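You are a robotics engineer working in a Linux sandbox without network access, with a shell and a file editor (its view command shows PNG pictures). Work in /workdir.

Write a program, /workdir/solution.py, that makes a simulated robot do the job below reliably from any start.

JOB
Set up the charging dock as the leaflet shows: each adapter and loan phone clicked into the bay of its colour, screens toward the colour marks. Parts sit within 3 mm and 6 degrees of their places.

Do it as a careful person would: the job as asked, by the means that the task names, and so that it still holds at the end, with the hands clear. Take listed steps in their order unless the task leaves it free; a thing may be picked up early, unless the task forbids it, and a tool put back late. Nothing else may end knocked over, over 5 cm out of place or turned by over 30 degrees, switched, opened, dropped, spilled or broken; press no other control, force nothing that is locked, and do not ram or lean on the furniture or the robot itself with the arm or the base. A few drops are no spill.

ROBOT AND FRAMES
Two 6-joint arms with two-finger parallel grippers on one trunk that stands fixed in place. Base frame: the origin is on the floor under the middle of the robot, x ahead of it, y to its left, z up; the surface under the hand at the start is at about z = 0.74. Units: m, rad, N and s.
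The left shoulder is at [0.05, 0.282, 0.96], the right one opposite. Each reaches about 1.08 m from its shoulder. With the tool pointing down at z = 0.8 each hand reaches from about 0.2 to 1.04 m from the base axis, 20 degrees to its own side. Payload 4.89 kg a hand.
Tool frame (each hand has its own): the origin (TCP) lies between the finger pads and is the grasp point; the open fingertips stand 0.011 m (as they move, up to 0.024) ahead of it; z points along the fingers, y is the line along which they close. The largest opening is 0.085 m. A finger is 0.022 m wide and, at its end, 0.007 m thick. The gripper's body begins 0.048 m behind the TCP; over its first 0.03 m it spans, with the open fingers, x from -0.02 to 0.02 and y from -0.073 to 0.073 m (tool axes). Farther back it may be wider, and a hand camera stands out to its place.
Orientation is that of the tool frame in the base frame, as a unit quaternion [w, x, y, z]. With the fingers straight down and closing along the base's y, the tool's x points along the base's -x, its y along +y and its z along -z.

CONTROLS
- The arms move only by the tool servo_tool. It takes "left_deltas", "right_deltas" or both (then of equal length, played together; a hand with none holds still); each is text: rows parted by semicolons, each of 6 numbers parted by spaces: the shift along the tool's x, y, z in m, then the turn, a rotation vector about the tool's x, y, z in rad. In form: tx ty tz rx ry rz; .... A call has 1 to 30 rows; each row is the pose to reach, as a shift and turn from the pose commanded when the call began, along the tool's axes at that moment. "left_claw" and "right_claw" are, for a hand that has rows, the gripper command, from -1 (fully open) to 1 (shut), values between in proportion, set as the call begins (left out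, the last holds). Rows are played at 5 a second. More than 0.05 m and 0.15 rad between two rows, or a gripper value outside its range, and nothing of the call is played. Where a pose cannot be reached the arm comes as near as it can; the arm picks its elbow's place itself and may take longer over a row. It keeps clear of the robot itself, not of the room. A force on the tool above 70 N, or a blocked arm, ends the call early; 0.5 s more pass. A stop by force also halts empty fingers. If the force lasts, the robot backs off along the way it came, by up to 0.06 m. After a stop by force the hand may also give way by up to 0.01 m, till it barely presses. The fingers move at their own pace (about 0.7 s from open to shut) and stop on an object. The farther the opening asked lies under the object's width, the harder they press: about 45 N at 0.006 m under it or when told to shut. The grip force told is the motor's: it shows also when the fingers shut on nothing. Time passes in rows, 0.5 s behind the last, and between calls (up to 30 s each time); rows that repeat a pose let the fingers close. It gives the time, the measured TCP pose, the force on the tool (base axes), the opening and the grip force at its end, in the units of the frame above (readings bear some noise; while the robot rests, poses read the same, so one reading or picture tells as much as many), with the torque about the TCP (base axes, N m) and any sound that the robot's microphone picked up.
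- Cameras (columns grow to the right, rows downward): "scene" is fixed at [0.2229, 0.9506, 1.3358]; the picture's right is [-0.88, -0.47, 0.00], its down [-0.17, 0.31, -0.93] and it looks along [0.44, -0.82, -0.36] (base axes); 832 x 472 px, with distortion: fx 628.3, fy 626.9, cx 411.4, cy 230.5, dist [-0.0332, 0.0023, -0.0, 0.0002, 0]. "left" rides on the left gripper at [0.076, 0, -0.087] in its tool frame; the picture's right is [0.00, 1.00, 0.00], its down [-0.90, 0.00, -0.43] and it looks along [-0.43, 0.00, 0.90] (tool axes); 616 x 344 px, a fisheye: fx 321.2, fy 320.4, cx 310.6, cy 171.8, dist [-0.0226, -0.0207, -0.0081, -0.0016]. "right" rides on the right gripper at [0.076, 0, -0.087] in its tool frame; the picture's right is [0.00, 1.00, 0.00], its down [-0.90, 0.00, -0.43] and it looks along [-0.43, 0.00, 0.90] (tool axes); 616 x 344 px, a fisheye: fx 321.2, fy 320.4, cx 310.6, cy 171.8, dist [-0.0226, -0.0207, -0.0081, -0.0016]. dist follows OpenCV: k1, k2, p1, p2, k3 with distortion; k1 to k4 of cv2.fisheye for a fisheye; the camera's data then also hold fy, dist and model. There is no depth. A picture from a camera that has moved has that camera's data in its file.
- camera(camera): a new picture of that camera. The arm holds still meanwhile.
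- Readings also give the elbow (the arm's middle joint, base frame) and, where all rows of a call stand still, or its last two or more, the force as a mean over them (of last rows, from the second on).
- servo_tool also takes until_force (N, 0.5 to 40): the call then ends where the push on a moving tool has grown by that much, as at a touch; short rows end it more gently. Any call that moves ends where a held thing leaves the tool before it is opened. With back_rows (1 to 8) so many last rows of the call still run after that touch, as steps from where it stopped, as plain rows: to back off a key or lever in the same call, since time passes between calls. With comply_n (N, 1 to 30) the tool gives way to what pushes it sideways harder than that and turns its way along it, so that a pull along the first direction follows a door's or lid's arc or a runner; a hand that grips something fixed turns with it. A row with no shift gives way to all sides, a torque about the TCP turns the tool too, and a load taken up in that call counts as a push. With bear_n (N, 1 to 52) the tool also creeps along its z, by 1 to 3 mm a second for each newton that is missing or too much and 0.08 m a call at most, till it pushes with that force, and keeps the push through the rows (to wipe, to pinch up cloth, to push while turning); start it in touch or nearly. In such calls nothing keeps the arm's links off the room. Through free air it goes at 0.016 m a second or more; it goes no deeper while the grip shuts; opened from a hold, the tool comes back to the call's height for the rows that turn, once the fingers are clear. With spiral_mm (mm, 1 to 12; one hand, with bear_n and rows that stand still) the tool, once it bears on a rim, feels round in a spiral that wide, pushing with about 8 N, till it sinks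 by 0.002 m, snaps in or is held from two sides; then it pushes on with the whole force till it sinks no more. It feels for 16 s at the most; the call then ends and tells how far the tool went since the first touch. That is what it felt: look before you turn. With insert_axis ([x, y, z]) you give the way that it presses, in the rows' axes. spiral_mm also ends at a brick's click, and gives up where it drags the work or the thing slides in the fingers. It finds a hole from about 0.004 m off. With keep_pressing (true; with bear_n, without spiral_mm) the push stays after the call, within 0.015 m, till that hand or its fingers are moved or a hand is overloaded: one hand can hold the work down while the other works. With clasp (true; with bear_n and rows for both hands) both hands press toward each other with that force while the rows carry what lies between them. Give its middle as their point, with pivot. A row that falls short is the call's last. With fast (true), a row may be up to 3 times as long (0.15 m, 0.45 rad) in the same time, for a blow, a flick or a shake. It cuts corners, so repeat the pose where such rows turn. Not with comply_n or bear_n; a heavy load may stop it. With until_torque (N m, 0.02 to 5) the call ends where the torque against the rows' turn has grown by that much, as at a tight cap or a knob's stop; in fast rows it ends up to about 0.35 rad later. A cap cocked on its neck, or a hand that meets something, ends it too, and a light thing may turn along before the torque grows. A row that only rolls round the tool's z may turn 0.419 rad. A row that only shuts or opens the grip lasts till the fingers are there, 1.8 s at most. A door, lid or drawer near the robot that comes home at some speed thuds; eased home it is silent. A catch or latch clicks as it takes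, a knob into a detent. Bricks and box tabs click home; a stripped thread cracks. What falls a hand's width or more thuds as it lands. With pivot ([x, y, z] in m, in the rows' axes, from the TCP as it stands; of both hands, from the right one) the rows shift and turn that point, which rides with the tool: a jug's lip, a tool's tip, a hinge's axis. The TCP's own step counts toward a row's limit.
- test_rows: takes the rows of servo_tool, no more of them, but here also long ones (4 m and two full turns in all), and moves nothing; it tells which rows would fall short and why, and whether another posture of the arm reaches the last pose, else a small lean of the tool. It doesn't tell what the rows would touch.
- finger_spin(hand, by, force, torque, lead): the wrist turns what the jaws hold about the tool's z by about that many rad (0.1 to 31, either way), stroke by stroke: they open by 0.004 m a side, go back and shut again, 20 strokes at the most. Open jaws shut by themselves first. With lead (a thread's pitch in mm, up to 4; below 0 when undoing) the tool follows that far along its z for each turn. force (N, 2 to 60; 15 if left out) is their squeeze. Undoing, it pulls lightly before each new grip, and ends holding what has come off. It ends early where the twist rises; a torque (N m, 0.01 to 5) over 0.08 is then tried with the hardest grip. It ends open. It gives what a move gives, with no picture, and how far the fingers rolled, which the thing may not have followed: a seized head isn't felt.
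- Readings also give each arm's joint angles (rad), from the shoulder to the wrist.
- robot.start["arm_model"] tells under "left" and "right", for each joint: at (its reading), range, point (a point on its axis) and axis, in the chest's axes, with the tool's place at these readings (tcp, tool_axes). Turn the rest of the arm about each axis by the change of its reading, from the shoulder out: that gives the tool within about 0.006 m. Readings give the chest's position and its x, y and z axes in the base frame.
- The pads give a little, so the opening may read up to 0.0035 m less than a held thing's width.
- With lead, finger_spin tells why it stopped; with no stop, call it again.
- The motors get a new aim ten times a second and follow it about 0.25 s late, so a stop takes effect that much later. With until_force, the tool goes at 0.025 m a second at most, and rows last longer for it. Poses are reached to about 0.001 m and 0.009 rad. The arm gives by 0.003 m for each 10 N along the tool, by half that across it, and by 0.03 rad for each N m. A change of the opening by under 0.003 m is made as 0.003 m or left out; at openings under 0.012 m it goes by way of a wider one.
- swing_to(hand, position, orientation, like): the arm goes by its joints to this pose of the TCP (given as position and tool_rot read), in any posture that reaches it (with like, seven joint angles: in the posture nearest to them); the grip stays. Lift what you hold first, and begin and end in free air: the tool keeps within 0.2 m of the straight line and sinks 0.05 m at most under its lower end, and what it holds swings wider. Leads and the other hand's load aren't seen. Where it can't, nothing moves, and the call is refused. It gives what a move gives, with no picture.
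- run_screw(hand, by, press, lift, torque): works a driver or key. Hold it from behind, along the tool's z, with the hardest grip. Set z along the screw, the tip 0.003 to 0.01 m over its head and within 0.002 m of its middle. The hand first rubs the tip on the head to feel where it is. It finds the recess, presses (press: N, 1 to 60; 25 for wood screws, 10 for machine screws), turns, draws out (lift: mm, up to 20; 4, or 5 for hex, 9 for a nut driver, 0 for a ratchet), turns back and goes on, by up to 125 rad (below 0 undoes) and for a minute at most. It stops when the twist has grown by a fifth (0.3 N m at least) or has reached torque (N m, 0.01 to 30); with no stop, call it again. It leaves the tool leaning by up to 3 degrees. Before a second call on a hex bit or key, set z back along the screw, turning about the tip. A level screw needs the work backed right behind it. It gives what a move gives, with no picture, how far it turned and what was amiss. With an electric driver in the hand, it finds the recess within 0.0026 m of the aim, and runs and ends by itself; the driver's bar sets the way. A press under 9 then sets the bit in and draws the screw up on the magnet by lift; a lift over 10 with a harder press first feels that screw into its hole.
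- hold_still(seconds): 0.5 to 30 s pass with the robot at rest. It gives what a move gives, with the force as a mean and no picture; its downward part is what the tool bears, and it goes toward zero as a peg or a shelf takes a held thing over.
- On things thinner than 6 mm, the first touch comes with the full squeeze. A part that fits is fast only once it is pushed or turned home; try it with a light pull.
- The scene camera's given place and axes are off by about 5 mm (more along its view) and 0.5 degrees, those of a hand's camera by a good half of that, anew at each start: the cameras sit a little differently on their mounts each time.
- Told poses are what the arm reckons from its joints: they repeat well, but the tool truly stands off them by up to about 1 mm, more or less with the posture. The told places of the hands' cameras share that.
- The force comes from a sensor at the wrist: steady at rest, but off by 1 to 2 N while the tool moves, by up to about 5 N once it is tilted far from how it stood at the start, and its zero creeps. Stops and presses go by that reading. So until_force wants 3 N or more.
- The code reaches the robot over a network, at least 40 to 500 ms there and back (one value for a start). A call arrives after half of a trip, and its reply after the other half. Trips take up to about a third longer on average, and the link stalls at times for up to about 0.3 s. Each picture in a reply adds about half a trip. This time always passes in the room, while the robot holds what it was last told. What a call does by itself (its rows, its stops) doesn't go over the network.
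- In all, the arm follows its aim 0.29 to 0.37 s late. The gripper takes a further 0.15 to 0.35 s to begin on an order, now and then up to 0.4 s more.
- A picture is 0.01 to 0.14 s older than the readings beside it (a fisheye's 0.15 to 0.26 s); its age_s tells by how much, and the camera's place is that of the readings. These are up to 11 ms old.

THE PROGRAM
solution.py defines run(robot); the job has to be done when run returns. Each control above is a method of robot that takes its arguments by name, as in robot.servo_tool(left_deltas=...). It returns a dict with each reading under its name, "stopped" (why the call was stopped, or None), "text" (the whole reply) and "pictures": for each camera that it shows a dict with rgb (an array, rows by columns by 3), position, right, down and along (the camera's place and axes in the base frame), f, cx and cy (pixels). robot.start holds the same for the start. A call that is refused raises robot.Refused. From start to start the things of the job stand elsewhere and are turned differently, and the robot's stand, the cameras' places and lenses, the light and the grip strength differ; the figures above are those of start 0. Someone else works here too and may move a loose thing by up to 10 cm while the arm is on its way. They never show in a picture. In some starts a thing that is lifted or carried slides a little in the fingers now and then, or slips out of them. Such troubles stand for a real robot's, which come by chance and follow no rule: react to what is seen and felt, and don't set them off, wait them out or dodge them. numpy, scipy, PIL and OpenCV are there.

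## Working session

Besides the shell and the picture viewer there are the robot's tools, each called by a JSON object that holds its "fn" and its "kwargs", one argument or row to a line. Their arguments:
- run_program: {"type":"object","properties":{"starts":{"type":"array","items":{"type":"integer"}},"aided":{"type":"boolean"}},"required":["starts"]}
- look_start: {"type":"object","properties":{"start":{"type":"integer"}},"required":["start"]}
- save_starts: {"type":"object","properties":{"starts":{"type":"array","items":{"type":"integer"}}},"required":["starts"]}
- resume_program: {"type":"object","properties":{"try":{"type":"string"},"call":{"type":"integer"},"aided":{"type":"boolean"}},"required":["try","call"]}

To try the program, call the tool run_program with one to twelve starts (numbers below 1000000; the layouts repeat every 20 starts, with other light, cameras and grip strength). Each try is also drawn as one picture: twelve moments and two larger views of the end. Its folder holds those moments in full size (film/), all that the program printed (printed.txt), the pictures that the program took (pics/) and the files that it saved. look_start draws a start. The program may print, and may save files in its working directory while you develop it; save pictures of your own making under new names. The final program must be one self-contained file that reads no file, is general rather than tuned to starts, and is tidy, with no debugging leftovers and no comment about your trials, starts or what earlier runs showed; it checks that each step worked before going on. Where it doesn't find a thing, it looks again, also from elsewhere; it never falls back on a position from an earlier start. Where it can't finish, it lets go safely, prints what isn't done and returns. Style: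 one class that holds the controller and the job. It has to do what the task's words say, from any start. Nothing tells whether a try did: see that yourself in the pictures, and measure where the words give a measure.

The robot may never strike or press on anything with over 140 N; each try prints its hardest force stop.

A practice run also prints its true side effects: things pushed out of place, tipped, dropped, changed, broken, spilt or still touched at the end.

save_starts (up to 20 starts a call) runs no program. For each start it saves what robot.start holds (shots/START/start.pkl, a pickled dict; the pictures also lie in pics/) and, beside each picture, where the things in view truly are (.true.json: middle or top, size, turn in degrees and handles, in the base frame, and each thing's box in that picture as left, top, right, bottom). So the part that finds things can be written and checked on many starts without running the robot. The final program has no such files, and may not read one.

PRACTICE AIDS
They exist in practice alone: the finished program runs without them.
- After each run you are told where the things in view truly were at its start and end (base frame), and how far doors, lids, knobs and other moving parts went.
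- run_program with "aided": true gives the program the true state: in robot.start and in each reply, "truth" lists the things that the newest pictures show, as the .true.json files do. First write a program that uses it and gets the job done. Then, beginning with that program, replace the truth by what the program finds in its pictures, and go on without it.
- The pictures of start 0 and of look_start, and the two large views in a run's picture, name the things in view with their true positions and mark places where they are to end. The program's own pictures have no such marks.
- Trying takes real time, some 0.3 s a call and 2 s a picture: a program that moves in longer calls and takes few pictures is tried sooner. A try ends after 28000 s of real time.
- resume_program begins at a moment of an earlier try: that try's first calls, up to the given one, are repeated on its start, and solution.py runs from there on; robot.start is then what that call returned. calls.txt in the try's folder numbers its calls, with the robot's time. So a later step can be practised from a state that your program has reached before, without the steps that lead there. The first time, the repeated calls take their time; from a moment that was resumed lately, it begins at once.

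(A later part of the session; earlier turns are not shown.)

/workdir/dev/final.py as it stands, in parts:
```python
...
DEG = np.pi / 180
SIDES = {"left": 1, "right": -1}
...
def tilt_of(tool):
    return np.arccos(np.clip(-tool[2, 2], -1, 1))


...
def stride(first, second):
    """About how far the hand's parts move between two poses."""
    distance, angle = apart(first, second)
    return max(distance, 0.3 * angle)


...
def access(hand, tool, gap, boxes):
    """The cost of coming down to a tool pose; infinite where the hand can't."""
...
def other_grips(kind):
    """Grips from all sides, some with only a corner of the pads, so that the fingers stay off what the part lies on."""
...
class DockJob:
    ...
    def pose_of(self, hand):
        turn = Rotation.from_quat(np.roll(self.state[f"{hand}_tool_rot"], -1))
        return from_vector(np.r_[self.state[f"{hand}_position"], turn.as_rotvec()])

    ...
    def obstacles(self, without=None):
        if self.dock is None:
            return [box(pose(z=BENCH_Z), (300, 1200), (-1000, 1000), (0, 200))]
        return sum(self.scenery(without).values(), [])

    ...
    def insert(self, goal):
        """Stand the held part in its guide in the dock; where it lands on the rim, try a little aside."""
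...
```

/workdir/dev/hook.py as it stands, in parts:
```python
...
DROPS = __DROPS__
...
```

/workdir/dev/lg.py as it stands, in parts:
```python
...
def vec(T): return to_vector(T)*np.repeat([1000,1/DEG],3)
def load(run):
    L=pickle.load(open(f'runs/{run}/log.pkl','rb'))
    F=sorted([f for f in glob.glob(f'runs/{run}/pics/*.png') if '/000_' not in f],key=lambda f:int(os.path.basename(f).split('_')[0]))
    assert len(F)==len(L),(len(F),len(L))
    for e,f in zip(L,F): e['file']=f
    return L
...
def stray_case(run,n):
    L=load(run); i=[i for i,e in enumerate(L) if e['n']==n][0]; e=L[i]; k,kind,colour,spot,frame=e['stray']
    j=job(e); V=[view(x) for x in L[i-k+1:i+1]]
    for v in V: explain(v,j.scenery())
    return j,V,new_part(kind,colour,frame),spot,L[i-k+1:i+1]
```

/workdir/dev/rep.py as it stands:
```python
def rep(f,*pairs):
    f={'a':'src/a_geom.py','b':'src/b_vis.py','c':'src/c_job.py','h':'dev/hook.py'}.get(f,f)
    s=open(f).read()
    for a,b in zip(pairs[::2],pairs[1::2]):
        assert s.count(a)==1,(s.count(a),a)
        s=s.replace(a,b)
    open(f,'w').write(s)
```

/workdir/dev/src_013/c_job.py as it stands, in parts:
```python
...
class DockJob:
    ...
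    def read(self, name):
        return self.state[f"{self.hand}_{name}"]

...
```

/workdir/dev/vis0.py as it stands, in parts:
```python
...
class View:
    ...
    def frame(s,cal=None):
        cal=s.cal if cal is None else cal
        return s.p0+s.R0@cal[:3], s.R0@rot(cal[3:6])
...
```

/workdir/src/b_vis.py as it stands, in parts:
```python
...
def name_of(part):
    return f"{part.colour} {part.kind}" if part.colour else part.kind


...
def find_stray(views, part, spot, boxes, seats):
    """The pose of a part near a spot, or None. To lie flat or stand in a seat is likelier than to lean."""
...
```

```bash
cd /workdir && sed -n 290,545p src/c_job.py; cat dev/hook.py; cat dev/t22.py; cat dev/lg.py; cat dev/build.sh dev/s.sh dev/p.sh
```

```text
        return None

    def bench_places(self, part, attitudes):
        """Poses at the roomiest spots of the bench before the dock."""
        boxes = [piece for sort, pieces in self.scenery(part).items() if sort != "bench" for piece in pieces]
        spots = apply(self.dock, [(x, y, -DOCK_HEIGHT) for x in (-0.075, -0.1) for y in span(0.24, 0.04)])
        room = np.minimum(box_distance(boxes, spots), 0.04 + 0.4 * KINDS[part.kind].size[2])
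        spots = spots[np.argsort(0.05 * norm(spots - self.dock[:3, 3], axis=1) - room)[:6]]
        places = [set_on(part.kind, attitude, *spot) for spot in spots for attitude in attitudes]
        return [place for place in places if box_distance(boxes, part_points(part.kind, place)).min() > 0.01]

    def stopovers(self, part):
        """Where a part can be laid, and where it can be stood, to be taken anew."""
        lying = self.bench_places(part, [pose(yaw=yaw * DEG, pitch=-np.pi / 2) @ pose(yaw=turn * DEG)
                                         for yaw in (35, -35, 0)
                                         for turn in range(0, 360, 90 if part.kind == "adapter" else 180)])
        if part.kind == "adapter":
            return lying, self.bench_places(part, [pose(yaw=(yaw + turn) * DEG)
                                                   for yaw in (0, 45, -45, 90) for turn in (0, 180)])
        bays = sorted(self.open_bays(part.kind), key=lambda bay: bay != part.colour)
        return lying, [self.seat(part.kind, bay) @ pose(yaw=turn) for turn in (0, np.pi) for bay in bays]

    def holds(self, part, place, grips):
        """The ways to take hold of a part at this place, cheapest first."""
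        boxes, found = self.obstacles(part), []
        for hand, way in product(SIDES, grips):
            effort, gap = min((access(hand, place @ way.grasp, way.width + spare, boxes) + extra, way.width + spare)
                              for spare, extra in ((0.012, 0), (0.006, 0.7)))
            if np.isfinite(effort):
                found.append(SimpleNamespace(**vars(way) | dict(hand=hand, gap=gap, cost=way.cost + effort)))
        return sorted(found, key=lambda hold: hold.cost)

    def best_hold(self, part, holds, goal):
        """The cheapest hold with which the part can also be put at the goal, or None."""
        boxes, best, least = self.obstacles(part), None, np.inf
        for hold in holds:
            tool = goal @ hold.grasp
            sees_marks = tool[:3, 1] @ self.dock[:3, 1] > 0.9
            if hold.cost < least and (sees_marks or not self.in_dock(goal)):
                cost = hold.cost + access(hold.hand, tool, hold.width + RELEASE, boxes)
                if cost < least:
                    best, least = hold, cost
        return best

    def in_dock(self, frame):
        x, y, z = (inv(self.dock) @ frame)[:3, 3]
        return 0.02 < x < 0.043 and abs(y) < 0.15 and z > -0.004 and frame[2, 2] > 0.9

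    def first_move(self, part, place, stages, firm=True):
        """The hold and goal that begin a way through one goal of each stage, or None. Its last hold is a firm one."""
        holds = self.holds(part, place, firm_grips(part.kind) + other_grips(part.kind) * (len(stages) > 1 or not firm))
        for goal in stages[0]:
            hold = self.best_hold(part, holds, goal)
            if hold and (len(stages) == 1 or self.first_move(part, goal, stages[1:])):
                return hold, goal
        return None

    def plan(self, part):
        """The first move of the shortest way to the part's bay, or None."""
        stages = [*self.stopovers(part), [seat for _, seat in self.seats(part)]]
        return next(filter(None, (self.first_move(part, part.frame, stages[-count:]) for count in (1, 2, 3))), None)

    def plan_tumble(self, part):
        """A move that leans an awkwardly placed part on the free bench, so that it lies down face up; or None."""
        leans = [pose(pitch=-np.pi / 2) @ pose(yaw=turn * DEG) for turn in (180, 140, 220)] + [pose(pitch=45 * DEG)]
        places = [self.bench_places(part, [pose(yaw=yaw * DEG) @ lean for yaw in (0, 45, -45, 90, -90, 180)])
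                  for lean in leans]
        return self.first_move(part, part.frame, [sum(places, [])], firm=False)

    # ------------------------------------------------------------ handling

    def pick(self, part, hold):
        self.use(hold.hand)
        self.open_to(hold.gap)
        self.travel(raised(part.frame @ hold.grasp, LIFT))
        guided = self.in_dock(part.frame)
        if not guided:
            self.see_part(part, 0.006, FAIR_FIT)
        self.move(raised(part.frame @ hold.grasp, 0.035))
        shallow = hold.area < 30
        if not self.move(raised(part.frame @ hold.grasp, 0.002 * shallow), 0.004, until_force=5):
            self.lose(part, "is not free to be gripped")
        if not guided:
            self.see_part(part, 0.002, 0)
        if shallow:
            self.move(raised(part.frame @ hold.grasp, -0.004), 0.001, until_force=3)
            self.move(raised(self.tool, 0.0012))
        elif stride(self.tool, part.frame @ hold.grasp) > 0.0015:
            self.move(part.frame @ hold.grasp)
        self.servo(np.zeros((1, 6)), claw=1)
        if abs(self.gap - hold.width) > 0.003:
            self.lose(part, "was missed by the fingers")
        self.held, self.grasp, self.origin = part, squared(inv(part.frame) @ self.tool, hold.grasp), part.frame
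        self.clicked = part.racked = False
        if not self.move(raised(self.tool, LIFT), 0.005, until_force=15):
            self.lose(part, "is caught")
        self.see_held(self.look())

    def release(self):
        self.held = None
        self.open_to(min(self.gap + RELEASE, WIDEST))
        self.move(raised(self.tool, LIFT), 0.015)

    def set_down(self, goal):
        self.travel(raised(goal @ self.grasp, LIFT))
        self.see_held(self.look())
        if self.move(raised(goal @ self.grasp, 0.004), 0.004, until_force=5):
            self.move(raised(goal @ self.grasp, -0.006), 0.001, until_force=3)

    def check_pad(self, view):
        """From behind, a back rest's ends look alike: make sure that the held one has its pad at the top."""
        if pad_shade([view], self.held.frame, self.obstacles(self.held)) > 1.3:
            flip = end_over_end(self.held.kind)
            self.grasp, self.origin = flip @ self.grasp, self.origin @ flip
            raise RuntimeError("the back rest is upside down")

    def inspect_rest(self, place):
        """See the held back rest against the bare bench. Held from behind, it is shown to the other hand first."""
        side = SIDES[self.hand]
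        if place[0, 0] < 0:
            self.travel(*[pose(x, -0.12 * side, z, yaw * side * DEG) @ self.grasp
                          for yaw in (90, 105) for x in (0.52, 0.58) for z in (0.84, 0.9)], self.tool)
            self.check_pad(self.look(OTHER[self.hand]))
        self.travel(*[self.dock @ shifted(place, -0.108, -place[1, 3] * k, 0.02) @ self.grasp for k in (0.2, 0.6, 1)],
                    self.tool)
        view = self.look()
        self.check_pad(view)
        self.see_held(view, anew=True)

    def insert(self, goal):
        """Stand the held part in its guide in the dock; where it lands on the rim, try a little aside."""
        part, kind, place = self.held, KINDS[self.held.kind], inv(self.dock) @ goal
        if part.kind == "back rest":
            self.inspect_rest(place)
        self.travel(*[self.dock @ shifted(place, kind.hover[0], 0, kind.hover[1] + z) @ self.grasp for z in (0, 0.02)])
        for x, y in NUDGES:
            for height in (0.006, 0.002):
                view = self.look()
                self.see_held(view)
                aim = self.see_dock(view) @ shifted(place, x * MM, y * MM)
                if not self.move(aim @ pose(z=kind.entry + height) @ self.grasp, 0.004, until_force=6):
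                    break
            else:
                if self.move(aim @ pose(z=-0.008) @ self.grasp, 0.0015, until_force=kind.push):
                    break
                if (inv(aim) @ part.frame)[2, 3] < kind.entry - 0.0025:
                    return
            self.move(shifted(self.tool, z=0.012), 0.004)
        raise RuntimeError(f"the {name_of(part)} did not find its way in")

    def press(self, force):
        self.servo(np.zeros((10, 6)), bear_n=force, insert_axis=[float(value) for value in -self.tool[2, :3]])

    def carry(self, part, hold, goal):
        self.pick(part, hold)
        if self.in_dock(goal):
            self.insert(goal)
            goal = shifted(goal, z=max(0, part.frame[2, 3] - goal[2, 3]))
            if part.kind == "phone" and hold.area > 100 and self.bay_of(part):
                self.press(28)
        else:
            self.set_down(goal)
        self.release()
        part.frame = goal @ pose(pitch=REST_LEAN * (part.kind == "back rest" and self.in_dock(goal)))

    def finish(self, part, bay):
        """Look at a part that stands in its bay; if it has yet to click, press on its top with the fingertips."""
        hold = min(self.holds(part, part.frame, touches(part.kind)), default=None,
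                   key=lambda hold: hold.cost + (hold.hand != self.hand))
        if hold is None:
            self.lose(part, "is out of reach in its bay")
        self.use(hold.hand)
        self.travel(*[raised(part.frame @ hold.grasp, height) for height in (0.02, LIFT)])
        self.see_part(part, 0.003, FAIR_FIT)
        if self.bay_of(part) != bay:
            self.lose(part, "stands askew in its bay")
        if KINDS[part.kind].clicks:
            self.open_to(0.015)
            self.move(raised(part.frame @ hold.grasp, 0.012))
            self.move(raised(part.frame @ hold.grasp, -0.005), 0.003, until_force=6)
            for force in (28, 38):
                if not self.clicked:
                    self.press(force)
            self.move(raised(self.tool, LIFT), 0.015)
            if not self.clicked:
                self.lose(part, "did not click home")

    def let_go(self):
        """Put back what is held, or else lower it onto what is under it, and clear the hand."""
        if self.held:
            with suppress(RuntimeError):
                self.set_down(self.origin)
        if self.held:
            with suppress(RuntimeError):
                self.move(shifted(self.tool, z=BENCH_Z - self.tool[2, 3]), 0.004, until_force=3)
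                self.lose(self.held, "is put down")
        self.release()

    # ------------------------------------------------------------ the order of work

    def advance(self, kind):
        """Bring one part a move nearer to its bay: strays first, then the nearest in a holder, troublesome ones last."""
        for part in sorted(self.loose(kind), key=lambda part: (
                self.setbacks[name_of(part), part.racked] // 2, part.racked, part.frame[0, 3])):
            self.errand = name_of(part), part.racked
            if not self.seats(part):
                continue
            if not self.bay_of(part) or self.setbacks[self.errand] % 2:
                if move := self.plan(part):
                    self.carry(part, *move)
                elif move := not part.racked and not self.bay_of(part) and self.plan_tumble(part):
                    self.carry(part, *move)
                    self.lose(part, "had to be laid down anew")
                elif not self.bay_of(part):
                    continue
            if bay := self.bay_of(part):
                if not self.clicked:
                    self.finish(part, bay)
                part.frame, part.bay, self.clicked = self.seat(kind, bay), bay, False
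            return
        self.errand = kind
        raise RuntimeError(f"no further {kind} is to be seen within reach")

    def work(self):
        known = False
        for kind in KINDS:
            self.setbacks.clear()
            for _ in range(MOST_MOVES):
                if not self.open_bays(kind) or self.setbacks[self.errand] > MOST_SETBACKS:
                    break
                try:
                    if not known or self.has_changed():
                        self.survey()
                    known = True
                    self.advance(kind)
                except (RuntimeError, self.robot.Refused) as trouble:
                    print(f"Setback: {trouble}.")
                    self.setbacks[self.errand] += 1
                    known = False
                    self.let_go()
        self.park()

    def run(self):
        try:
            self.work()
        except (RuntimeError, self.robot.Refused) as trouble:
            print(f"Stopped: {trouble}.")
        left = [f"{kind} in the {bay} bay" for kind in KINDS for bay in self.empty_bays(kind)]
        print("Not done: " + ", ".join(left) + "." if left else "The dock is set up.")


def run(robot):
    DockJob(robot).run()


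# ================= development hooks (never part of the final file)
import pickle, time, traceback, zlib
np.set_printoptions(precision=2, suppress=True, linewidth=200)
LOG = []
DROPS = __DROPS__
def _v(T): return to_vector(T) * np.repeat([1000, 1 / DEG], 3)
def _centre(kind, frame): return apply(frame, [[-.0025 * (kind == 'back rest'), 0, {'a': .012, 'b': .038, 'p': .062}[kind[0]]]])[0]
def _tag(skip): return [f.name for f in traceback.extract_stack() if f.name not in ('g', '_tag', '<lambda>', '<genexpr>', 'look_at', 'look_round', '_follow') + skip]
def _near(truth, kind, point):
    c = [x for x in truth or [] if x['name'].endswith(kind)]
    return min(c, key=lambda x: norm(x['centre'] - point), default=None)
def _err(truth, part):
    c = _centre(part.kind, part.frame); t = _near(truth, part.kind, c)
    return f"TRUE {((t['centre'] - c) * 1000).round(1)} {t['tilt']}/{np.arccos(np.clip(part.frame[2, 2], -1, 1)) / DEG:.0f}" if t else ''
class _Rob:
    def __init__(s, r): s.r = r; s.start = r.start; s.Refused = r.Refused; s.n = 0; s.job = None; s.truth = None
    def camera(s, camera):
        rep = s.r.camera(camera=camera); s.n += 1; j = s.job; s.truth = rep.get('truth')
        p = dict(rep['pictures'][camera]); p.pop('rgb')
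        tag = _tag(('camera', 'look'))[-2:]
        LOG.append(dict(n=s.n, tag=tag, hand=camera, pic=p, tool=j.pose_of(camera), gap=j.state[camera + '_finger_gap'], mount=j.mounts.get(camera, np.eye(4)), dock=j.dock, bays=j.bays,
                        holders=list(j.holders), leaflets=list(j.leaflets), parts=[dict(vars(q)) for q in j.parts],
                        held=[i for i, q in enumerate(j.parts) if q is j.held], grasp=j.grasp, truth=rep.get('truth')))
        print(f'#{s.n} pic {camera} {tag}')
        return rep
    def servo_tool(s, **k):
        rep = s.r.servo_tool(**k); s.n += 1; j = s.job; h = j.hand; err = ''
        extra = [l[:150] for l in rep['text'].split('\n') if not l.startswith(('left_', 'right_', 'chest', 'clock', 'left joints', 'right joints', 'stopped in'))]
        if j.held:
            j.state.update(rep); err = _err(rep.get('truth'), new_part(j.held.kind, None, j.tool @ inv(j.grasp)))
        print(f"#{s.n} {_tag(('servo', 'follow', 'move', 'servo_tool'))[-1]} {h[0]}", {a: b for a, b in k.items() if 'deltas' not in a and 'axis' not in a} or '', rep[h + '_position'], rep[h + '_force'], rep[h + '_finger_gap'], (rep['stopped'] or '')[:75], extra or '', err)
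        return rep
_fit = fit_edges
def fit_edges(views, frame, *a, **k):
    r = _fit(views, frame, *a, **k); _fit.last = (getattr(_fit, 'last', [0, 0])[1], r[1]); return r
_stray = find_stray
def find_stray(views, part, spot, *a):
    r = _stray(views, part, spot, *a)
    if r is not None: match(views, part, r, a[0], GRIPPED)
    r = r; LOG[-1]['stray'] = (len(views), part.kind, part.colour, spot, r)
    t = _near([x for e in LOG[-len(views):] for x in e['truth'] or []], part.kind, spot)
    print('   STRAY', name_of(part), 'views', len(views), 'spot', (apply(inv(LOG[-1]['dock']), [spot])[0] * 1000).round(), 'q %.2f' % _fit.last[1],
          t and (t['centre'], t['yaw'], t['tilt']), 'NONE' if r is None else f"x {r[:3, 0]} z {r[:3, 2]} " + _err([t] if t else [], new_part(part.kind, None, r)))
    return r
def _pre(name, pre, post):
    f = getattr(DockJob, name)
    def g(self, *a, **k):
        c = pre(self, *a, **k)
        r = f(self, *a, **k); post(self, c, r, *a, **k); return r
    setattr(DockJob, name, g)
_pre('see_part', lambda s, p, *a, **k: p.frame, lambda s, c, r, p, *a, **k: print('   see_part', name_of(p), _v(inv(c) @ p.frame).round(1), 'q %.2f' % _fit.last[1], _err(s.robot.truth, p)))
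_pre('lose', lambda s, p, why: print('   LOSE', name_of(p), why, 'q %.2f' % _fit.last[1], _err(s.robot.truth, p)), None)
_pre('see_held', lambda s, *a, **k: s.held.frame, lambda s, c, r, *a, **k: print('   see_held', name_of(s.held), _v(inv(c) @ s.held.frame).round(1), np.array(_fit.last)))
_pre('check_pad', lambda s, v: print('   pad_shade %.2f' % pad_shade([v], s.held.frame, s.obstacles(s.held))), lambda *a: 0)
_pre('see_dock', lambda s, *a: 0, lambda s, c, r, *a: print('   see_dock', _v(inv(s.dock) @ r).round(1), '%.2f' % _fit.last[1]))
_pre('calibrate', lambda s, v: 0, lambda s, c, r, v: print('   mount', _v(s.mounts[s.hand]), _v(s.dock)))
_pre('has_changed', lambda s: 0, lambda s, c, r: r and print('CHANGED'))
_pre('take_stock', lambda s, v: 0, lambda s, c, r, v: print('   stock', len(s.holders), len(s.leaflets), 'missing', [name_of(p) for p in s.missing()]))
def _planned(s, c, r, p):
    if not r: return print('== NOPLAN', name_of(p), '%.1fs' % (time.process_time() - c))
    h, goal = r
    print('== PLAN', name_of(p), h.hand, 'w %.0f gap %.0f area %.0f cost %.2f tilts %.0f %.0f' % (h.width / MM, h.gap / MM, h.area, h.cost, tilt_of(p.frame @ h.grasp) / DEG, tilt_of(goal @ h.grasp) / DEG),
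          '' if s.bay_of(new_part(p.kind, p.colour, goal)) else f'VIA {_v(inv(s.dock) @ goal).round()}', '%.1fs' % (time.process_time() - c))
_pre('plan_tumble', lambda s, *a: time.process_time(), _planned)
_pre('plan', lambda s, *a: time.process_time(), _planned)
_travel = DockJob.travel
def travel(self, *goals):
    p = self.held
    if p and self.robot.drops.get(p.kind) and not hasattr(p, 'tried') and abs(self.origin[2, 2]) > .99 and self.grasp[2, 2] < -.7 and not self.in_dock(self.origin):
        p.tried = True
        if self.robot.drops[p.kind].pop(0):
            legs = next(filter(None, map(self.route, goals))); path = np.vstack(legs); k = int(self.robot.rng.uniform(.15, .9) * len(path))
            if k: self.follow(list(path[:k]))
            print('DROP', name_of(p), (inv(self.dock) @ p.frame)[:3, 3] * 1000)
            self.held = None
            self.follow(list(path[k:k + 4]), claw=max(-1, 1 - 2 * (self.read('finger_gap') + .02) / WIDEST))
            self.servo(np.zeros((3, 6)))
            self.lose(p, 'slipped out of the fingers')
    _travel(self, *goals)
DockJob.travel = travel
def run(robot):
    t0 = time.time(); r = _Rob(robot); j = DockJob(r); r.job = j
    r.rng = np.random.default_rng(zlib.crc32(np.asarray(robot.start['pictures']['scene']['rgb']).tobytes()))
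    r.drops = {k: list(r.rng.permutation(4) < n) for k, n in DROPS.items()}
    try:
        j.run()
    except Exception:
        print(traceback.format_exc())
    pickle.dump(LOG, open('log.pkl', 'wb'))
    print(' ' * 2500 + '\n' + 'END', j.state['clock'], 'wall %.0f cpu %.0f' % (time.time() - t0, time.process_time()), {k: j.empty_bays(k) for k in KINDS if j.empty_bays(k)})
from lg import *
def show(j,p,r,t):
    if not r: print('  NOPLAN',name_of(p),'%.1fs'%t); return
    h,g=r; G=inv(j.dock)@g; print('  ',name_of(p),h.hand,'w %.0f gap %.0f area %.0f cost %.2f tilts %.0f %.0f'%(h.width/MM,h.gap/MM,h.area,h.cost,tilt_of(p.frame@h.grasp)/DEG,tilt_of(g@h.grasp)/DEG),G[:3,3]*1000,G[:3,0],G[:3,2],'%.1fs'%t)
for run,n in zip(sys.argv[1::2],map(int,sys.argv[2::2])):
    j,V,p,spot,es=stray_case(run,n); print(run,n)
    if p.frame is None: p.frame=find_stray(V,p,spot,j.obstacles(),[])
    j.parts=[q for q in j.parts if not (q.racked and q.kind==p.kind)]+[p]
    t=time.time(); r=j.plan(p); show(j,p,r,time.time()-t)
    print('  holds',len(j.holds(p,p.frame,firm_grips(p.kind)+other_grips(p.kind))))
    t=time.time(); r=j.plan_tumble(p); show(j,p,r,time.time()-t)
import sys,time,pickle,glob,os; sys.path.insert(0,'dev')
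from final import *
np.set_printoptions(precision=2,suppress=True,linewidth=190)
def vec(T): return to_vector(T)*np.repeat([1000,1/DEG],3)
def load(run):
    L=pickle.load(open(f'runs/{run}/log.pkl','rb'))
    F=sorted([f for f in glob.glob(f'runs/{run}/pics/*.png') if '/000_' not in f],key=lambda f:int(os.path.basename(f).split('_')[0]))
    assert len(F)==len(L),(len(F),len(L))
    for e,f in zip(L,F): e['file']=f
    return L
def view(e,mount=None):
    p=dict(e['pic']); p['rgb']=cv2.imread(e['file'])[...,::-1]
    return make_view(p,e['tool'],e['gap'],e['mount'] if mount is None else mount)
def job(e):
    j=DockJob(SimpleNamespace(start={})); j.dock,j.bays,j.holders,j.leaflets=e['dock'],e['bays'],e['holders'],e['leaflets']
    j.parts=[SimpleNamespace(**{'racked':p['kind']!='adapter',**p}) for p in e['parts']]; j.hand=h=e['hand']; j.mounts[h]=e['mount']
    j.held=j.parts[e['held'][0]] if e['held'] else None; j.grasp=e['grasp']
    j.state={h+'_position':e['tool'][:3,3],h+'_tool_rot':np.roll(Rotation.from_matrix(e['tool'][:3,:3]).as_quat(),1),h+'_finger_gap':e['gap']}
    return j
def crop(v,frame,edges,boxes,txt='',S=480,gain=1.3,zoom=1.25,gamma=1):
    P3=apply(frame,edges[:,:3]); P=project(v,P3); ok=in_sight(v,P3,boxes)
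    c=(P.min(0)+P.max(0))/2; ext=max((P.max(0)-P.min(0)).max()*zoom,40); s=S/ext
    A=np.array([[-s,0,S/2+s*c[0]],[0,-s,S/2+s*c[1]]])
    im=cv2.warpAffine(np.clip((v.image[...,::-1]/255*gain)**gamma*255,0,255).astype(np.uint8),A,(S,S),flags=cv2.INTER_CUBIC)
    for p in P[ok]: cv2.circle(im,tuple(np.rint(A@np.r_[p,1]).astype(int)),1,(255,0,255),-1)
    cv2.putText(im,txt,(5,15),0,.5,(0,255,255),1)
    return im
def sheet(ims,cols,f='dev/a.png'):
    ims=list(ims)
    while len(ims)%cols: ims.append(ims[0]*0)
    cv2.imwrite(f,np.vstack([np.hstack(ims[i:i+cols]) for i in range(0,len(ims),cols)]))

def mounts_of(L): return {h:([e for e in L if e['hand']==h][-1]['mount']) for h in SIDES}
def truth_of(es,name):
    out=[]
    for e in es:
        for x in e['truth'] or []:
            if x['name'].endswith(name) and all(norm(np.array(x['centre'])-o['centre'])>.004 for o in out): out.append(x)
    return out
def centre(kind,frame): return apply(frame,[[-.0025*(kind=='back rest'),0,{'a':.012,'b':.038,'p':.062}[kind[0]]]])[0]

def stray_case(run,n):
    L=load(run); i=[i for i,e in enumerate(L) if e['n']==n][0]; e=L[i]; k,kind,colour,spot,frame=e['stray']
    j=job(e); V=[view(x) for x in L[i-k+1:i+1]]
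    for v in V: explain(v,j.scenery())
    return j,V,new_part(kind,colour,frame),spot,L[i-k+1:i+1]
#!/bin/bash
cd /workdir
python - "$@" <<'P'
import sys
s='\n\n\n'.join(open(f'src/{n}.py').read().strip('\n') for n in('a_geom','b_vis','c_job'))+'\n'
open('dev/final.py','w').write(s)
s=''.join(l for l in s.splitlines(True) if 'DEBUG' not in l)
d=dict(zip(('adapter','back rest','phone'),map(int,sys.argv[1]))) if sys.argv[1:] and sys.argv[1].isdigit() else {}
open('solution.py','w').write(s if 'final' in sys.argv else s+open('dev/hook.py').read().replace('__DROPS__',repr(d)))
P
python -m py_compile solution.py && wc -l dev/final.py
#!/bin/bash
# summary of a batch: s.sh 014 [width] [lines]
for d in runs/$1*; do echo "-- $d"; awk '/^#[0-9]+ /{n=$1} /== PLAN/{seen=1} /NONE/{if(++none>4)next} /NOPLAN|no further/{if(++np>2)next} /STRAY/{if(np>=2 && $0~last)next; last=$2" "$3} /DROP/{np=0;none=0} /Setback|Stopped|Trace|Error|VIA|NOPLAN|CHANGED|DROP|NONE|area [0-9][0-9]? / && !/slipped out/{print n, $0; next} /STRAY/ && seen{print n,$0} /left the tool/{print n,"REAL SLIP"}' $d/printed.txt | sed 's/  */ /g; s/Setback: //; s/\[ /[/g; s/ \]/]/g; s/\. / /g; s/\.\]/]/g; s/views //; s/== //' | cut -c1-${2:-170} | head -${3:-40}; done
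#!/bin/bash
# compact log: p.sh run from to
awk -v a=$2 -v b=$3 '/^#[0-9]+ /{n=substr($1,2)+0} n>=a && n<=b' runs/$1/printed.txt | grep -v "^#.* pic \|^   held\|^ *$\|open_to" | sed 's/stopped in row \([0-9]*\) ([a-z]* hand): the force on the tool changed by as much as *w*/STOP\1/; s/until_force/uf/' | cut -c1-200
```

```bash
cd /workdir && cat > dev/t23.py <<'E'
from lg import *
for run,n in zip(sys.argv[1::2],map(int,sys.argv[2::2])):
    j,V,p,spot,es=stray_case(run,n); print(run,n)
    if p.frame is None: p.frame=find_stray(V,p,spot,j.obstacles(),[])
    print(p.frame)
    for h in j.holders: print('holder',vec(h), vec(inv(h)@p.frame))
    print([(name_of(q),q.frame[:3,3]) for q in j.parts if q.racked])
    print(Counter((round(w.width*1000), ) for w in other_grips(p.kind)))
    for w in other_grips(p.kind):
        T=p.frame@w.grasp
        if tilt_of(T)<40*DEG and w.width<.02: print(round(w.area), vec(w.grasp), tilt_of(T)/DEG, [access(h,T,w.width+.006,j.obstacles(p)) for h in SIDES])
E
python dev/t23.py 016_start1 638 016_start10 620
```

```text
016_start1 638
[[ 0.96 -0.17  0.24  0.75]
 [-0.24  0.04  0.97  0.29]
 [-0.17 -0.98  0.    0.78]
 [ 0.    0.    0.    1.  ]]
holder [ 800.81 -180.31  751.76    0.05   -0.01  -16.14] [-184.17  435.86   29.77  -89.92    6.23    9.42]
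holder [764.18 385.78 752.24   0.05  -0.01 -22.14] [ 18.53 -96.33  29.77 -90.29   1.52  14.13]
[('white phone', array([0.79, 0.38, 0.75])), ('yellow phone', array([0.83, 0.36, 0.75]))]
Counter({(58,): 420, (9,): 24})
016_start10 620
[[ 1.   -0.01  0.06  0.71]
 [-0.06  0.01  1.    0.18]
 [-0.01 -1.    0.01  0.78]
 [ 0.    0.    0.    1.  ]]
holder [ 752.75 -379.1   751.33    0.14    0.    -10.08] [-139.21  539.28   26.95  -89.54   -4.74    5.59]
holder [761.62 216.89 752.74   0.14  -0.01  -2.08] [-50.   -42.51  26.95 -89.61   1.52  -0.7 ]
[('red phone', array([0.74, 0.22, 0.75])), ('white phone', array([0.79, 0.22, 0.75])), ('yellow phone', array([0.83, 0.21, 0.75]))]
Counter({(58,): 420, (9,): 24})
```

```bash
cd /workdir && python - <<'E'
import sys; sys.path.insert(0,'dev')
from rep import rep
rep('a','''        far_side = (width if yaw % 180 else depth) / 2
        xs = [np.sign(sin) * (far_side + over - 11 * abs(cos)) for over in (-1.2, 3.5, 9)] if tilt % 180 else (0, 8, -8)
''','''        half = (width if yaw % 180 else depth) / 2
        deep = min(half, 18 - half) - 11 * abs(cos)
        xs = [np.sign(sin) * (deep + over) for over in (-1.2, 3.5, 9)] if tilt % 180 else (0, 8, -8)
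''')
rep('c','for turn in (180, 140, 220)]','for turn in (180, 135, 225)]')
E
dev/build.sh 211; python dev/t22.py 016_start1 638 016_start10 620; cat dev/t14.py
```

```text
1425 dev/final.py
016_start1 638
  NOPLAN red phone 1.6s
  holds 162
   red phone left w 9 gap 21 area 580 cost 3.74 tilts 10 45 [-37.99   0.17   9.67] [-0.    0.71 -0.71] [-1. -0.  0.] 1.0s
016_start10 620
  NOPLAN green phone 1.7s
  holds 224
   green phone left w 9 gap 21 area 580 cost 3.51 tilts 1 45 [-38.     0.15   9.68] [-0.    0.71 -0.71] [-1. -0.  0.] 1.2s
from lg import *
# planner offline: the normal flow, then dropped parts
rng=np.random.default_rng(int(sys.argv[2]) if sys.argv[2:] else 0)
def show(j,p,r,t):
    if not r: print('  NOPLAN',name_of(p),vec(inv(j.dock)@p.frame).round(),'%.1fs'%t); return
    h,g=r; print('  ',name_of(p),h.hand,'w %.0f gap %.0f area %.0f cost %.2f tilts %.0f %.0f'%(h.width/MM,h.gap/MM,h.area,h.cost,tilt_of(p.frame@h.grasp)/DEG,tilt_of(g@h.grasp)/DEG),'' if j.bay_of(new_part(p.kind,p.colour,g)) else f'VIA {vec(inv(j.dock)@g).round()}','%.1fs'%t)
def do(j,p):
    for _ in range(5):
        t=time.time(); r=j.plan(p); show(j,p,r,time.time()-t)
        if not r: return False
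        p.frame=r[1]
        if j.bay_of(p): p.bay=j.bay_of(p); return True
    return False
run=sys.argv[1]
L=load(run); first=[e for e in L if 'pick' in e['tag']][0]; j=job(first); print(vec(j.dock))
for kind in KINDS:
    ps=sorted(j.loose(kind),key=lambda p:p.frame[0,3])
    for i,p in enumerate(ps):
        if i==2:
            keep=p.frame
            for k in range(6):
                att=pose(yaw=rng.uniform(0,6.3))@pose(pitch=rng.choice([-1,1])*np.pi/2)
                while True:
                    x,y,_=apply(j.dock,[[rng.uniform(-.12,-.02),rng.uniform(-.25,.25),0]])[0]
                    p.frame=set_on(kind,att,x,y,BENCH_Z)
                    if box_distance(j.obstacles(p),part_points(kind,p.frame)).min()>-.0005: break
                print('DROPPED',kind,(inv(j.dock)@p.frame)[:3,3]*1000,'x',p.frame[:3,0],'z',p.frame[:3,2]); do(j,p); p.bay=None
            p.frame=keep; print('--')
        do(j,p)
```

```bash
cd /workdir && cat > dev/build.sh <<'E'
#!/bin/bash
# build.sh [final | DROPS [run n]...]
cd /workdir
python - "$@" <<'P'
import sys,pickle,base64
s='\n\n\n'.join(open(f'src/{n}.py').read().strip('\n') for n in('a_geom','b_vis','c_job'))+'\n'
open('dev/final.py','w').write(s)
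s=''.join(l for l in s.splitlines(True) if 'DEBUG' not in l)
d=dict(zip(('adapter','back rest','phone'),map(int,sys.argv[1]))) if sys.argv[1:] and sys.argv[1].isdigit() else {}
R=[]
for run,n in zip(sys.argv[2::2],map(int,sys.argv[3::2])):
    L=[e for e in pickle.load(open(f'runs/{run}/log.pkl','rb')) if e['n']<=n]; e=L[-1]
    R.append({k:e[k] for k in ('hand','tool','dock','bays','holders','leaflets','parts')}|{'mounts':{x['hand']:x['mount'] for x in L}})
hook=open('dev/hook.py').read().replace('__DROPS__',repr(d)).replace('__STATES__',repr(base64.b64encode(pickle.dumps(R))))
open('solution.py','w').write(s if 'final' in sys.argv else s+hook)
P
python -m py_compile solution.py && wc -l dev/final.py
E
python - <<'E'
import sys; sys.path.insert(0,'/workdir/dev')
from rep import rep
rep('h',"self.read('finger_gap')","self.gap",
"""    try:
        j.run()""","""    if robot.start['clock'] > 1:
        import base64
        e = min(pickle.loads(base64.b64decode(__STATES__)), key=lambda e: stride(e['tool'], j.pose_of(e['hand'])))
        e.pop('tool'); e['parts'] = [SimpleNamespace(**p) for p in e['parts']]; vars(j).update(e); r.drops = {}
    try:
        j.run()""")
E
dev/build.sh 211 016_start10 620 016_start1 638; sed -n 618,622p runs/016_start10/calls.txt | cut -c1-120
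```

```text
1425 dev/final.py
618 997.7 s camera
619 1000.7 s servo_tool
620 1000.7 s camera
621 1007.5 s servo_tool
622 1010.6 s servo_tool
```

{"fn": "resume_program", "kwargs": {
  "try": "016_start10",
  "call": 620,
  "aided": true
}}

```text
start 10: the program crashed; ended at 1001 s after 0 calls; force stops 0; side effects: none; picture: runs/017_start10/film.png
truly, at the start (base frame, m): back rest middle [0.679, -0.368, 0.79], turned -100.0 degrees; back rest middle [0.726, -0.376, 0.79], turned -100.0 degrees; back rest middle [0.773, -0.384, 0.79], turned -100.0 degrees; back rest middle [0.821, -0.392, 0.79], turned -100.0 degrees; charging adapter middle [0.755, -0.072, 0.752], turned -80.0 degrees; loan phone middle [0.737, 0.22, 0.814], turned -93.0 degrees; charging adapter middle [0.642, -0.149, 0.752], turned -12.0 degrees; loan phone middle [0.833, 0.214, 0.814], turned -93.0 degrees; charging adapter middle [0.754, -0.017, 0.752], turned -147.0 degrees; loan phone middle [0.689, 0.222, 0.814], turned -93.0 degrees; charging adapter middle [0.721, -0.215, 0.752], turned 102.0 degrees; loan phone middle [0.785, 0.217, 0.814], turned -93.0 degrees; phone holder middle [0.761, 0.218, 0.757], turned -93.0 degrees; back rest holder middle [0.753, -0.38, 0.757], turned -100.0 degrees; red plug middle [0.606, -0.574, 0.746], turned 0.0 degrees; power supply middle [0.715, -0.605, 0.795], turned -90.0 degrees
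truly, at the end (base frame, m): back rest middle [0.823, 0.032, 0.792], turned -90.0 degrees; back rest middle [0.824, -0.056, 0.792], turned -90.0 degrees; back rest middle [0.823, -0.144, 0.792], turned -90.0 degrees; back rest middle [0.824, -0.232, 0.792], turned -90.0 degrees; charging adapter middle [0.815, 0.032, 0.766], turned -90.0 degrees; loan phone middle [0.737, 0.22, 0.814], turned -93.0 degrees; charging adapter middle [0.815, -0.056, 0.766], turned 90.0 degrees; loan phone middle [0.833, 0.214, 0.814], turned -93.0 degrees; charging adapter middle [0.815, -0.144, 0.766], turned 90.0 degrees; loan phone middle [0.714, 0.237, 0.781], turned 85.0 degrees; charging adapter middle [0.815, -0.232, 0.766], turned 90.0 degrees; loan phone middle [0.785, 0.217, 0.814], turned -93.0 degrees; rubber buffer middle [0.56, 0.396, 0.745], turned -90.0 degrees; rubber buffer middle [0.56, 0.454, 0.745], turned -90.0 degrees; thumb nut middle [0.49, 0.396, 0.747], turned -90.0 degrees; phone holder middle [0.761, 0.218, 0.757], turned -93.0 degrees
Traceback (most recent call last):
  File "solution.py", line 1505, in run
    r.rng = np.random.default_rng(zlib.crc32(np.asarray(robot.start['pictures']['scene']['rgb']).tobytes()))
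                                                        ~~~~~~~~~~~~~~~~~~~~~~~^^^^^^^^^
KeyError: 'scene'
```

```bash
cd /workdir && python - <<'E'
import sys; sys.path.insert(0,'/workdir/dev')
from rep import rep
rep('h',"np.asarray(robot.start['pictures']['scene']['rgb']).tobytes()","b''.join(np.asarray(p['rgb']).tobytes() for p in robot.start.get('pictures', {}).values())")
E
dev/build.sh 211 016_start10 620 016_start1 638
```

```text
1425 dev/final.py
```

{"fn": "resume_program", "kwargs": {
  "try": "016_start10",
  "call": 620,
  "aided": true
}}

```text
start 10: the program ran to its end; ended at 1428 s after 232 calls; force stops 0; side effects: none; picture: runs/018_start10/film.png
truly, at the start (base frame, m): back rest middle [0.679, -0.368, 0.79], turned -100.0 degrees; back rest middle [0.726, -0.376, 0.79], turned -100.0 degrees; back rest middle [0.773, -0.384, 0.79], turned -100.0 degrees; back rest middle [0.821, -0.392, 0.79], turned -100.0 degrees; charging adapter middle [0.755, -0.072, 0.752], turned -80.0 degrees; loan phone middle [0.737, 0.22, 0.814], turned -93.0 degrees; charging adapter middle [0.642, -0.149, 0.752], turned -12.0 degrees; loan phone middle [0.833, 0.214, 0.814], turned -93.0 degrees; charging adapter middle [0.754, -0.017, 0.752], turned -147.0 degrees; loan phone middle [0.689, 0.222, 0.814], turned -93.0 degrees; charging adapter middle [0.721, -0.215, 0.752], turned 102.0 degrees; loan phone middle [0.785, 0.217, 0.814], turned -93.0 degrees; phone holder middle [0.761, 0.218, 0.757], turned -93.0 degrees; back rest holder middle [0.753, -0.38, 0.757], turned -100.0 degrees; red plug middle [0.606, -0.574, 0.746], turned 0.0 degrees; power supply middle [0.715, -0.605, 0.795], turned -90.0 degrees
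truly, at the end (base frame, m): back rest middle [0.825, 0.032, 0.792], turned -90.0 degrees; back rest middle [0.824, -0.056, 0.792], turned -90.0 degrees; back rest middle [0.825, -0.144, 0.792], turned -90.0 degrees; back rest middle [0.825, -0.232, 0.792], turned -90.0 degrees; charging adapter middle [0.815, 0.032, 0.766], turned -90.0 degrees; loan phone middle [0.815, 0.032, 0.834], turned -90.0 degrees; charging adapter middle [0.815, -0.056, 0.766], turned 90.0 degrees; loan phone middle [0.815, -0.056, 0.834], turned -90.0 degrees; charging adapter middle [0.815, -0.144, 0.766], turned 90.0 degrees; loan phone middle [0.815, -0.144, 0.834], turned -90.0 degrees; charging adapter middle [0.815, -0.232, 0.766], turned 90.0 degrees; loan phone middle [0.815, -0.232, 0.834], turned -88.0 degrees; thumb nut middle [0.49, 0.396, 0.747], turned -90.0 degrees; thumb nut middle [0.49, 0.454, 0.747], turned -90.0 degrees; rubber buffer middle [0.56, 0.396, 0.745], turned -90.0 degrees; thumb nut middle [0.49, 0.512, 0.747], turned -90.0 degrees
                                                                                                                                                                                                                                                                                                                                                                                                                                                                                                                                                                                                                                                                                                                                                                                                                                                                                                                                                                                                                                                                                                                                                                                                                                                                                                                                                                                        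                                                                                                                                                                                                                                                                                                                                                                                                                                                                                                                                                                                                                                                                                                                                                                                                                                                                                                                                                                                                                                                                                                                                                                             
END 1428.3 wall 319 cpu 62 {}
```

```bash
cd /workdir && dev/s.sh 018 200; grep -n "PLAN" runs/018_start10/printed.txt | cut -c1-200; dev/p.sh 018_start10 30 150 | grep -v " travel " | head -70
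```

```text
-- runs/018_start10
#30 NOPLAN green phone 2.3s
#30 PLAN green phone left w 9 gap 21 area 543 cost 5.24 tilts 15 47 VIA [-38 0 10 -101 -42 101] 1.2s
#49 the green phone had to be laid down anew.
#81 STRAY green phone 6 spot [-98 4 -9] q 0.75 ([0.687, -0.097, 0.744], 89.0, 90) x [-0 -0 -1] z [-1 0.01 0] TRUE [-0.9 -0.4 -0.5] 90/90
#81 PLAN green phone right w 58 gap 70 area 60 cost 6.18 tilts 45 45 1.4s
#86 the green phone is not where it was.
#118 STRAY green phone 6 spot [-102 92 -9] q 0.74 ([0.672, -0.016, 0.744], 118.0, 90) x [0 0 -1] z [-0.88 -0.47 -0] TRUE [-0.2 -1.2 -0.6] 90/90
#191 PLAN green phone left w 58 gap 70 area 60 cost 6.24 tilts 45 45 1.2s
33:== NOPLAN green phone 2.3s
34:== PLAN green phone left w 9 gap 21 area 543 cost 5.24 tilts 15 47 VIA [ -38.    0.   10. -101.  -42.  101.] 1.2s
94:== PLAN green phone right w 58 gap 70 area 60 cost 6.18 tilts 45 45  1.4s
136:== PLAN red phone left w 58 gap 70 area 241 cost 0.29 tilts 0 0  0.1s
168:== PLAN white phone right w 58 gap 70 area 259 cost 2.00 tilts 30 30  0.1s
200:== PLAN yellow phone left w 58 gap 70 area 246 cost 0.62 tilts 10 10  0.1s
233:== PLAN green phone left w 58 gap 70 area 60 cost 6.24 tilts 45 45  1.2s
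   STRAY green phone views 6 spot [-74. 312.  27.] q 0.66 ([0.714, 0.237, 0.781], 85.0, 90) x [ 1.   -0.06 -0.01] z [ 0.06  1.   -0.  ] TRUE [ 0.1 -1.2  0.2] 90/90
== NOPLAN green phone 2.3s
== PLAN green phone left w 9 gap 21 area 543 cost 5.24 tilts 15 47 VIA [ -38.    0.   10. -101.  -42.  101.] 1.2s
   see_part green phone [-0.3  0.  -0.2 -0.   0.   0. ] q 0.67 TRUE [ 0.4 -1.   0.2] 90/90
#35 pick l  [0.7175, 0.2824, 0.8436] [-0.1, -0.6, 0.6] 0.0208   
#36 pick l {'uf': 5} [0.7169, 0.2819, 0.8086] [0.0, -0.7, 0.2] 0.0208   
   see_part green phone [ 0.   0.  -0.8 -0.   0.   0. ] q 0.53 TRUE [ 0.4 -0.2  0.2] 90/90
#38 pick l  [0.7169, 0.2819, 0.8086] [-0.3, -0.5, 0.2] 0.0208   
#39 pick l {'left_claw': 1.0} [0.7165, 0.2817, 0.8098] [-0.2, -1.0, 0.1] 0.0092   
#40 pick l {'uf': 15} [0.7165, 0.282, 0.8539] [-0.3, -0.3, -2.3] 0.0088   TRUE [ 0.5 -0.4  0.9] 90/90
   see_held green phone [ 0.4 -7.6  0.1 -3.1 -0.   0.1] [0.45 0.57]
   see_held green phone [0.1 0.  0.  0.  0.2 0. ] [0.76 0.64]
#46 set_down l {'uf': 5} [0.646, -0.0778, 0.7872] [0.0, -0.9, 2.0] 0.0088   TRUE [-0.3 -2.7 -1.9] 88/91
#47 set_down l {'uf': 3} [0.6462, -0.0788, 0.7875] [-1.0, -1.4, 1.1] 0.0088 STOP4  TRUE [-0.3 -3.4 -2.1] 88/90
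#49 release l  [0.6461, -0.0463, 0.8182] [-0.5, -2.1, 0.0] 0.0173   
   LOSE green phone had to be laid down anew q 0.64 TRUE [-0.2 30.  29.3] 88/90
Setback: the green phone had to be laid down anew.
#51 release l  [0.6459, -0.0148, 0.8501] [-0.8, -2.1, -0.1] 0.0253   
   stock 2 1 missing ['green phone']
   STRAY green phone views 6 spot [-98.   4.  -9.] q 0.75 ([0.687, -0.097, 0.744], 89.0, 90) x [-0. -0. -1.] z [-1.    0.01  0.  ] TRUE [-0.9 -0.4 -0.5] 90/90
== PLAN green phone right w 58 gap 70 area 60 cost 6.18 tilts 45 45  1.4s
   LOSE green phone is not where it was q 0.01 TRUE [-15.9  80.6  -0.5] 90/90
Setback: the green phone is not where it was.
#88 release r  [0.6744, -0.0969, 0.8524] [1.5, 2.3, 0.1] 0.078   
   stock 2 1 missing ['green phone']
   STRAY green phone views 6 spot [-102.   92.   -9.] q 0.74 ([0.672, -0.016, 0.744], 118.0, 90) x [ 0.  0. -1.] z [-0.88 -0.47 -0.  ] TRUE [-0.2 -1.2 -0.6] 90/90
== PLAN red phone left w 58 gap 70 area 241 cost 0.29 tilts 0 0  0.1s
   see_part red phone [-0.8 -0.2 -0.   0.   0.   1.2] q 0.71 TRUE [ 0.3 -0.4 -0.7] 0/0
#124 pick l  [0.7368, 0.2204, 0.904] [-0.6, -0.4, -0.6] 0.07   
#125 pick l {'uf': 5} [0.7369, 0.2205, 0.869] [0.0, -0.3, -0.5] 0.07   
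   see_part red phone [-0.1 -0.  -0.  -0.  -0.  -1. ] q 0.66 TRUE [ 0.4 -0.4 -0.7] 0/0
#127 pick l  [0.7368, 0.2197, 0.8697] [-0.2, -0.1, -0.8] 0.07   
#128 pick l {'left_claw': 1.0} [0.7369, 0.2197, 0.8699] [-0.2, -0.3, -0.6] 0.058   
#129 pick l {'uf': 15} [0.7368, 0.2196, 0.914] [-0.6, -0.2, -2.1] 0.058   TRUE [ 0.5  0.6 -0.8] 0/0
   see_held red phone [ 0.3  1.1  0.   0.2 -0.   0.1] [0.59 0.43]
   see_held red phone [ 0.4  0.1 -0.   0.  -0.   0. ] [0.8  0.79]
   see_dock [-0.3  0.   0.2  0.  -0.   0. ] 1.00
#134 insert l {'uf': 6} [0.8139, 0.0307, 0.902] [-0.7, 0.1, -1.5] 0.058   TRUE [-0.5 -0.   0.2] 1/1
   see_held red phone [-0.1  0.  -0.   0.  -0.   0. ] [0.79 0.76]
   see_dock [-0.2 -0.3  0.3  0.  -0.  -0. ] 1.00
#136 insert l {'uf': 6} [0.8144, 0.032, 0.898] [-0.6, -0.4, -1.9] 0.058   TRUE [ 0.2 -0.9 -0.8] 0/0
#137 insert l {'uf': 7} [0.8148, 0.0313, 0.8905] [0.0, 0.2, 0.0] 0.058 STOP10TRUE [-0.3 -1.2 -0.3] 0/0
#138 press l {'bear_n': 28} [0.8146, 0.0317, 0.8888] [-1.8, 0.4, 26.0] 0.058  ['heard: snap'] TRUE [-0.4 -0.6 -0.6] 0/1
#140 release l  [0.8142, 0.0317, 0.9182] [0.0, -0.6, -0.9] 0.066   
== PLAN white phone right w 58 gap 70 area 259 cost 2.00 tilts 30 30  0.1s
   see_part white phone [ 0.2 -0.5 -0.  -0.  -0.  -0.1] q 0.93 TRUE [-0.8 -0.3 -0.7] 0/0
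#147 pick r  [0.7825, 0.2175, 0.9029] [0.7, 1.8, 0.3] 0.07   
#148 pick r {'uf': 5} [0.7817, 0.2173, 0.8681] [0.6, 1.6, 0.6] 0.07   
   see_part white phone [-0.5  0.3 -0.1 -0.  -0.  -1.8] q 0.78 TRUE [-0.3 -0.6 -0.6] 0/0
#150 pick r  [0.7808, 0.2177, 0.8682] [0.5, 1.7, 0.9] 0.07   
```

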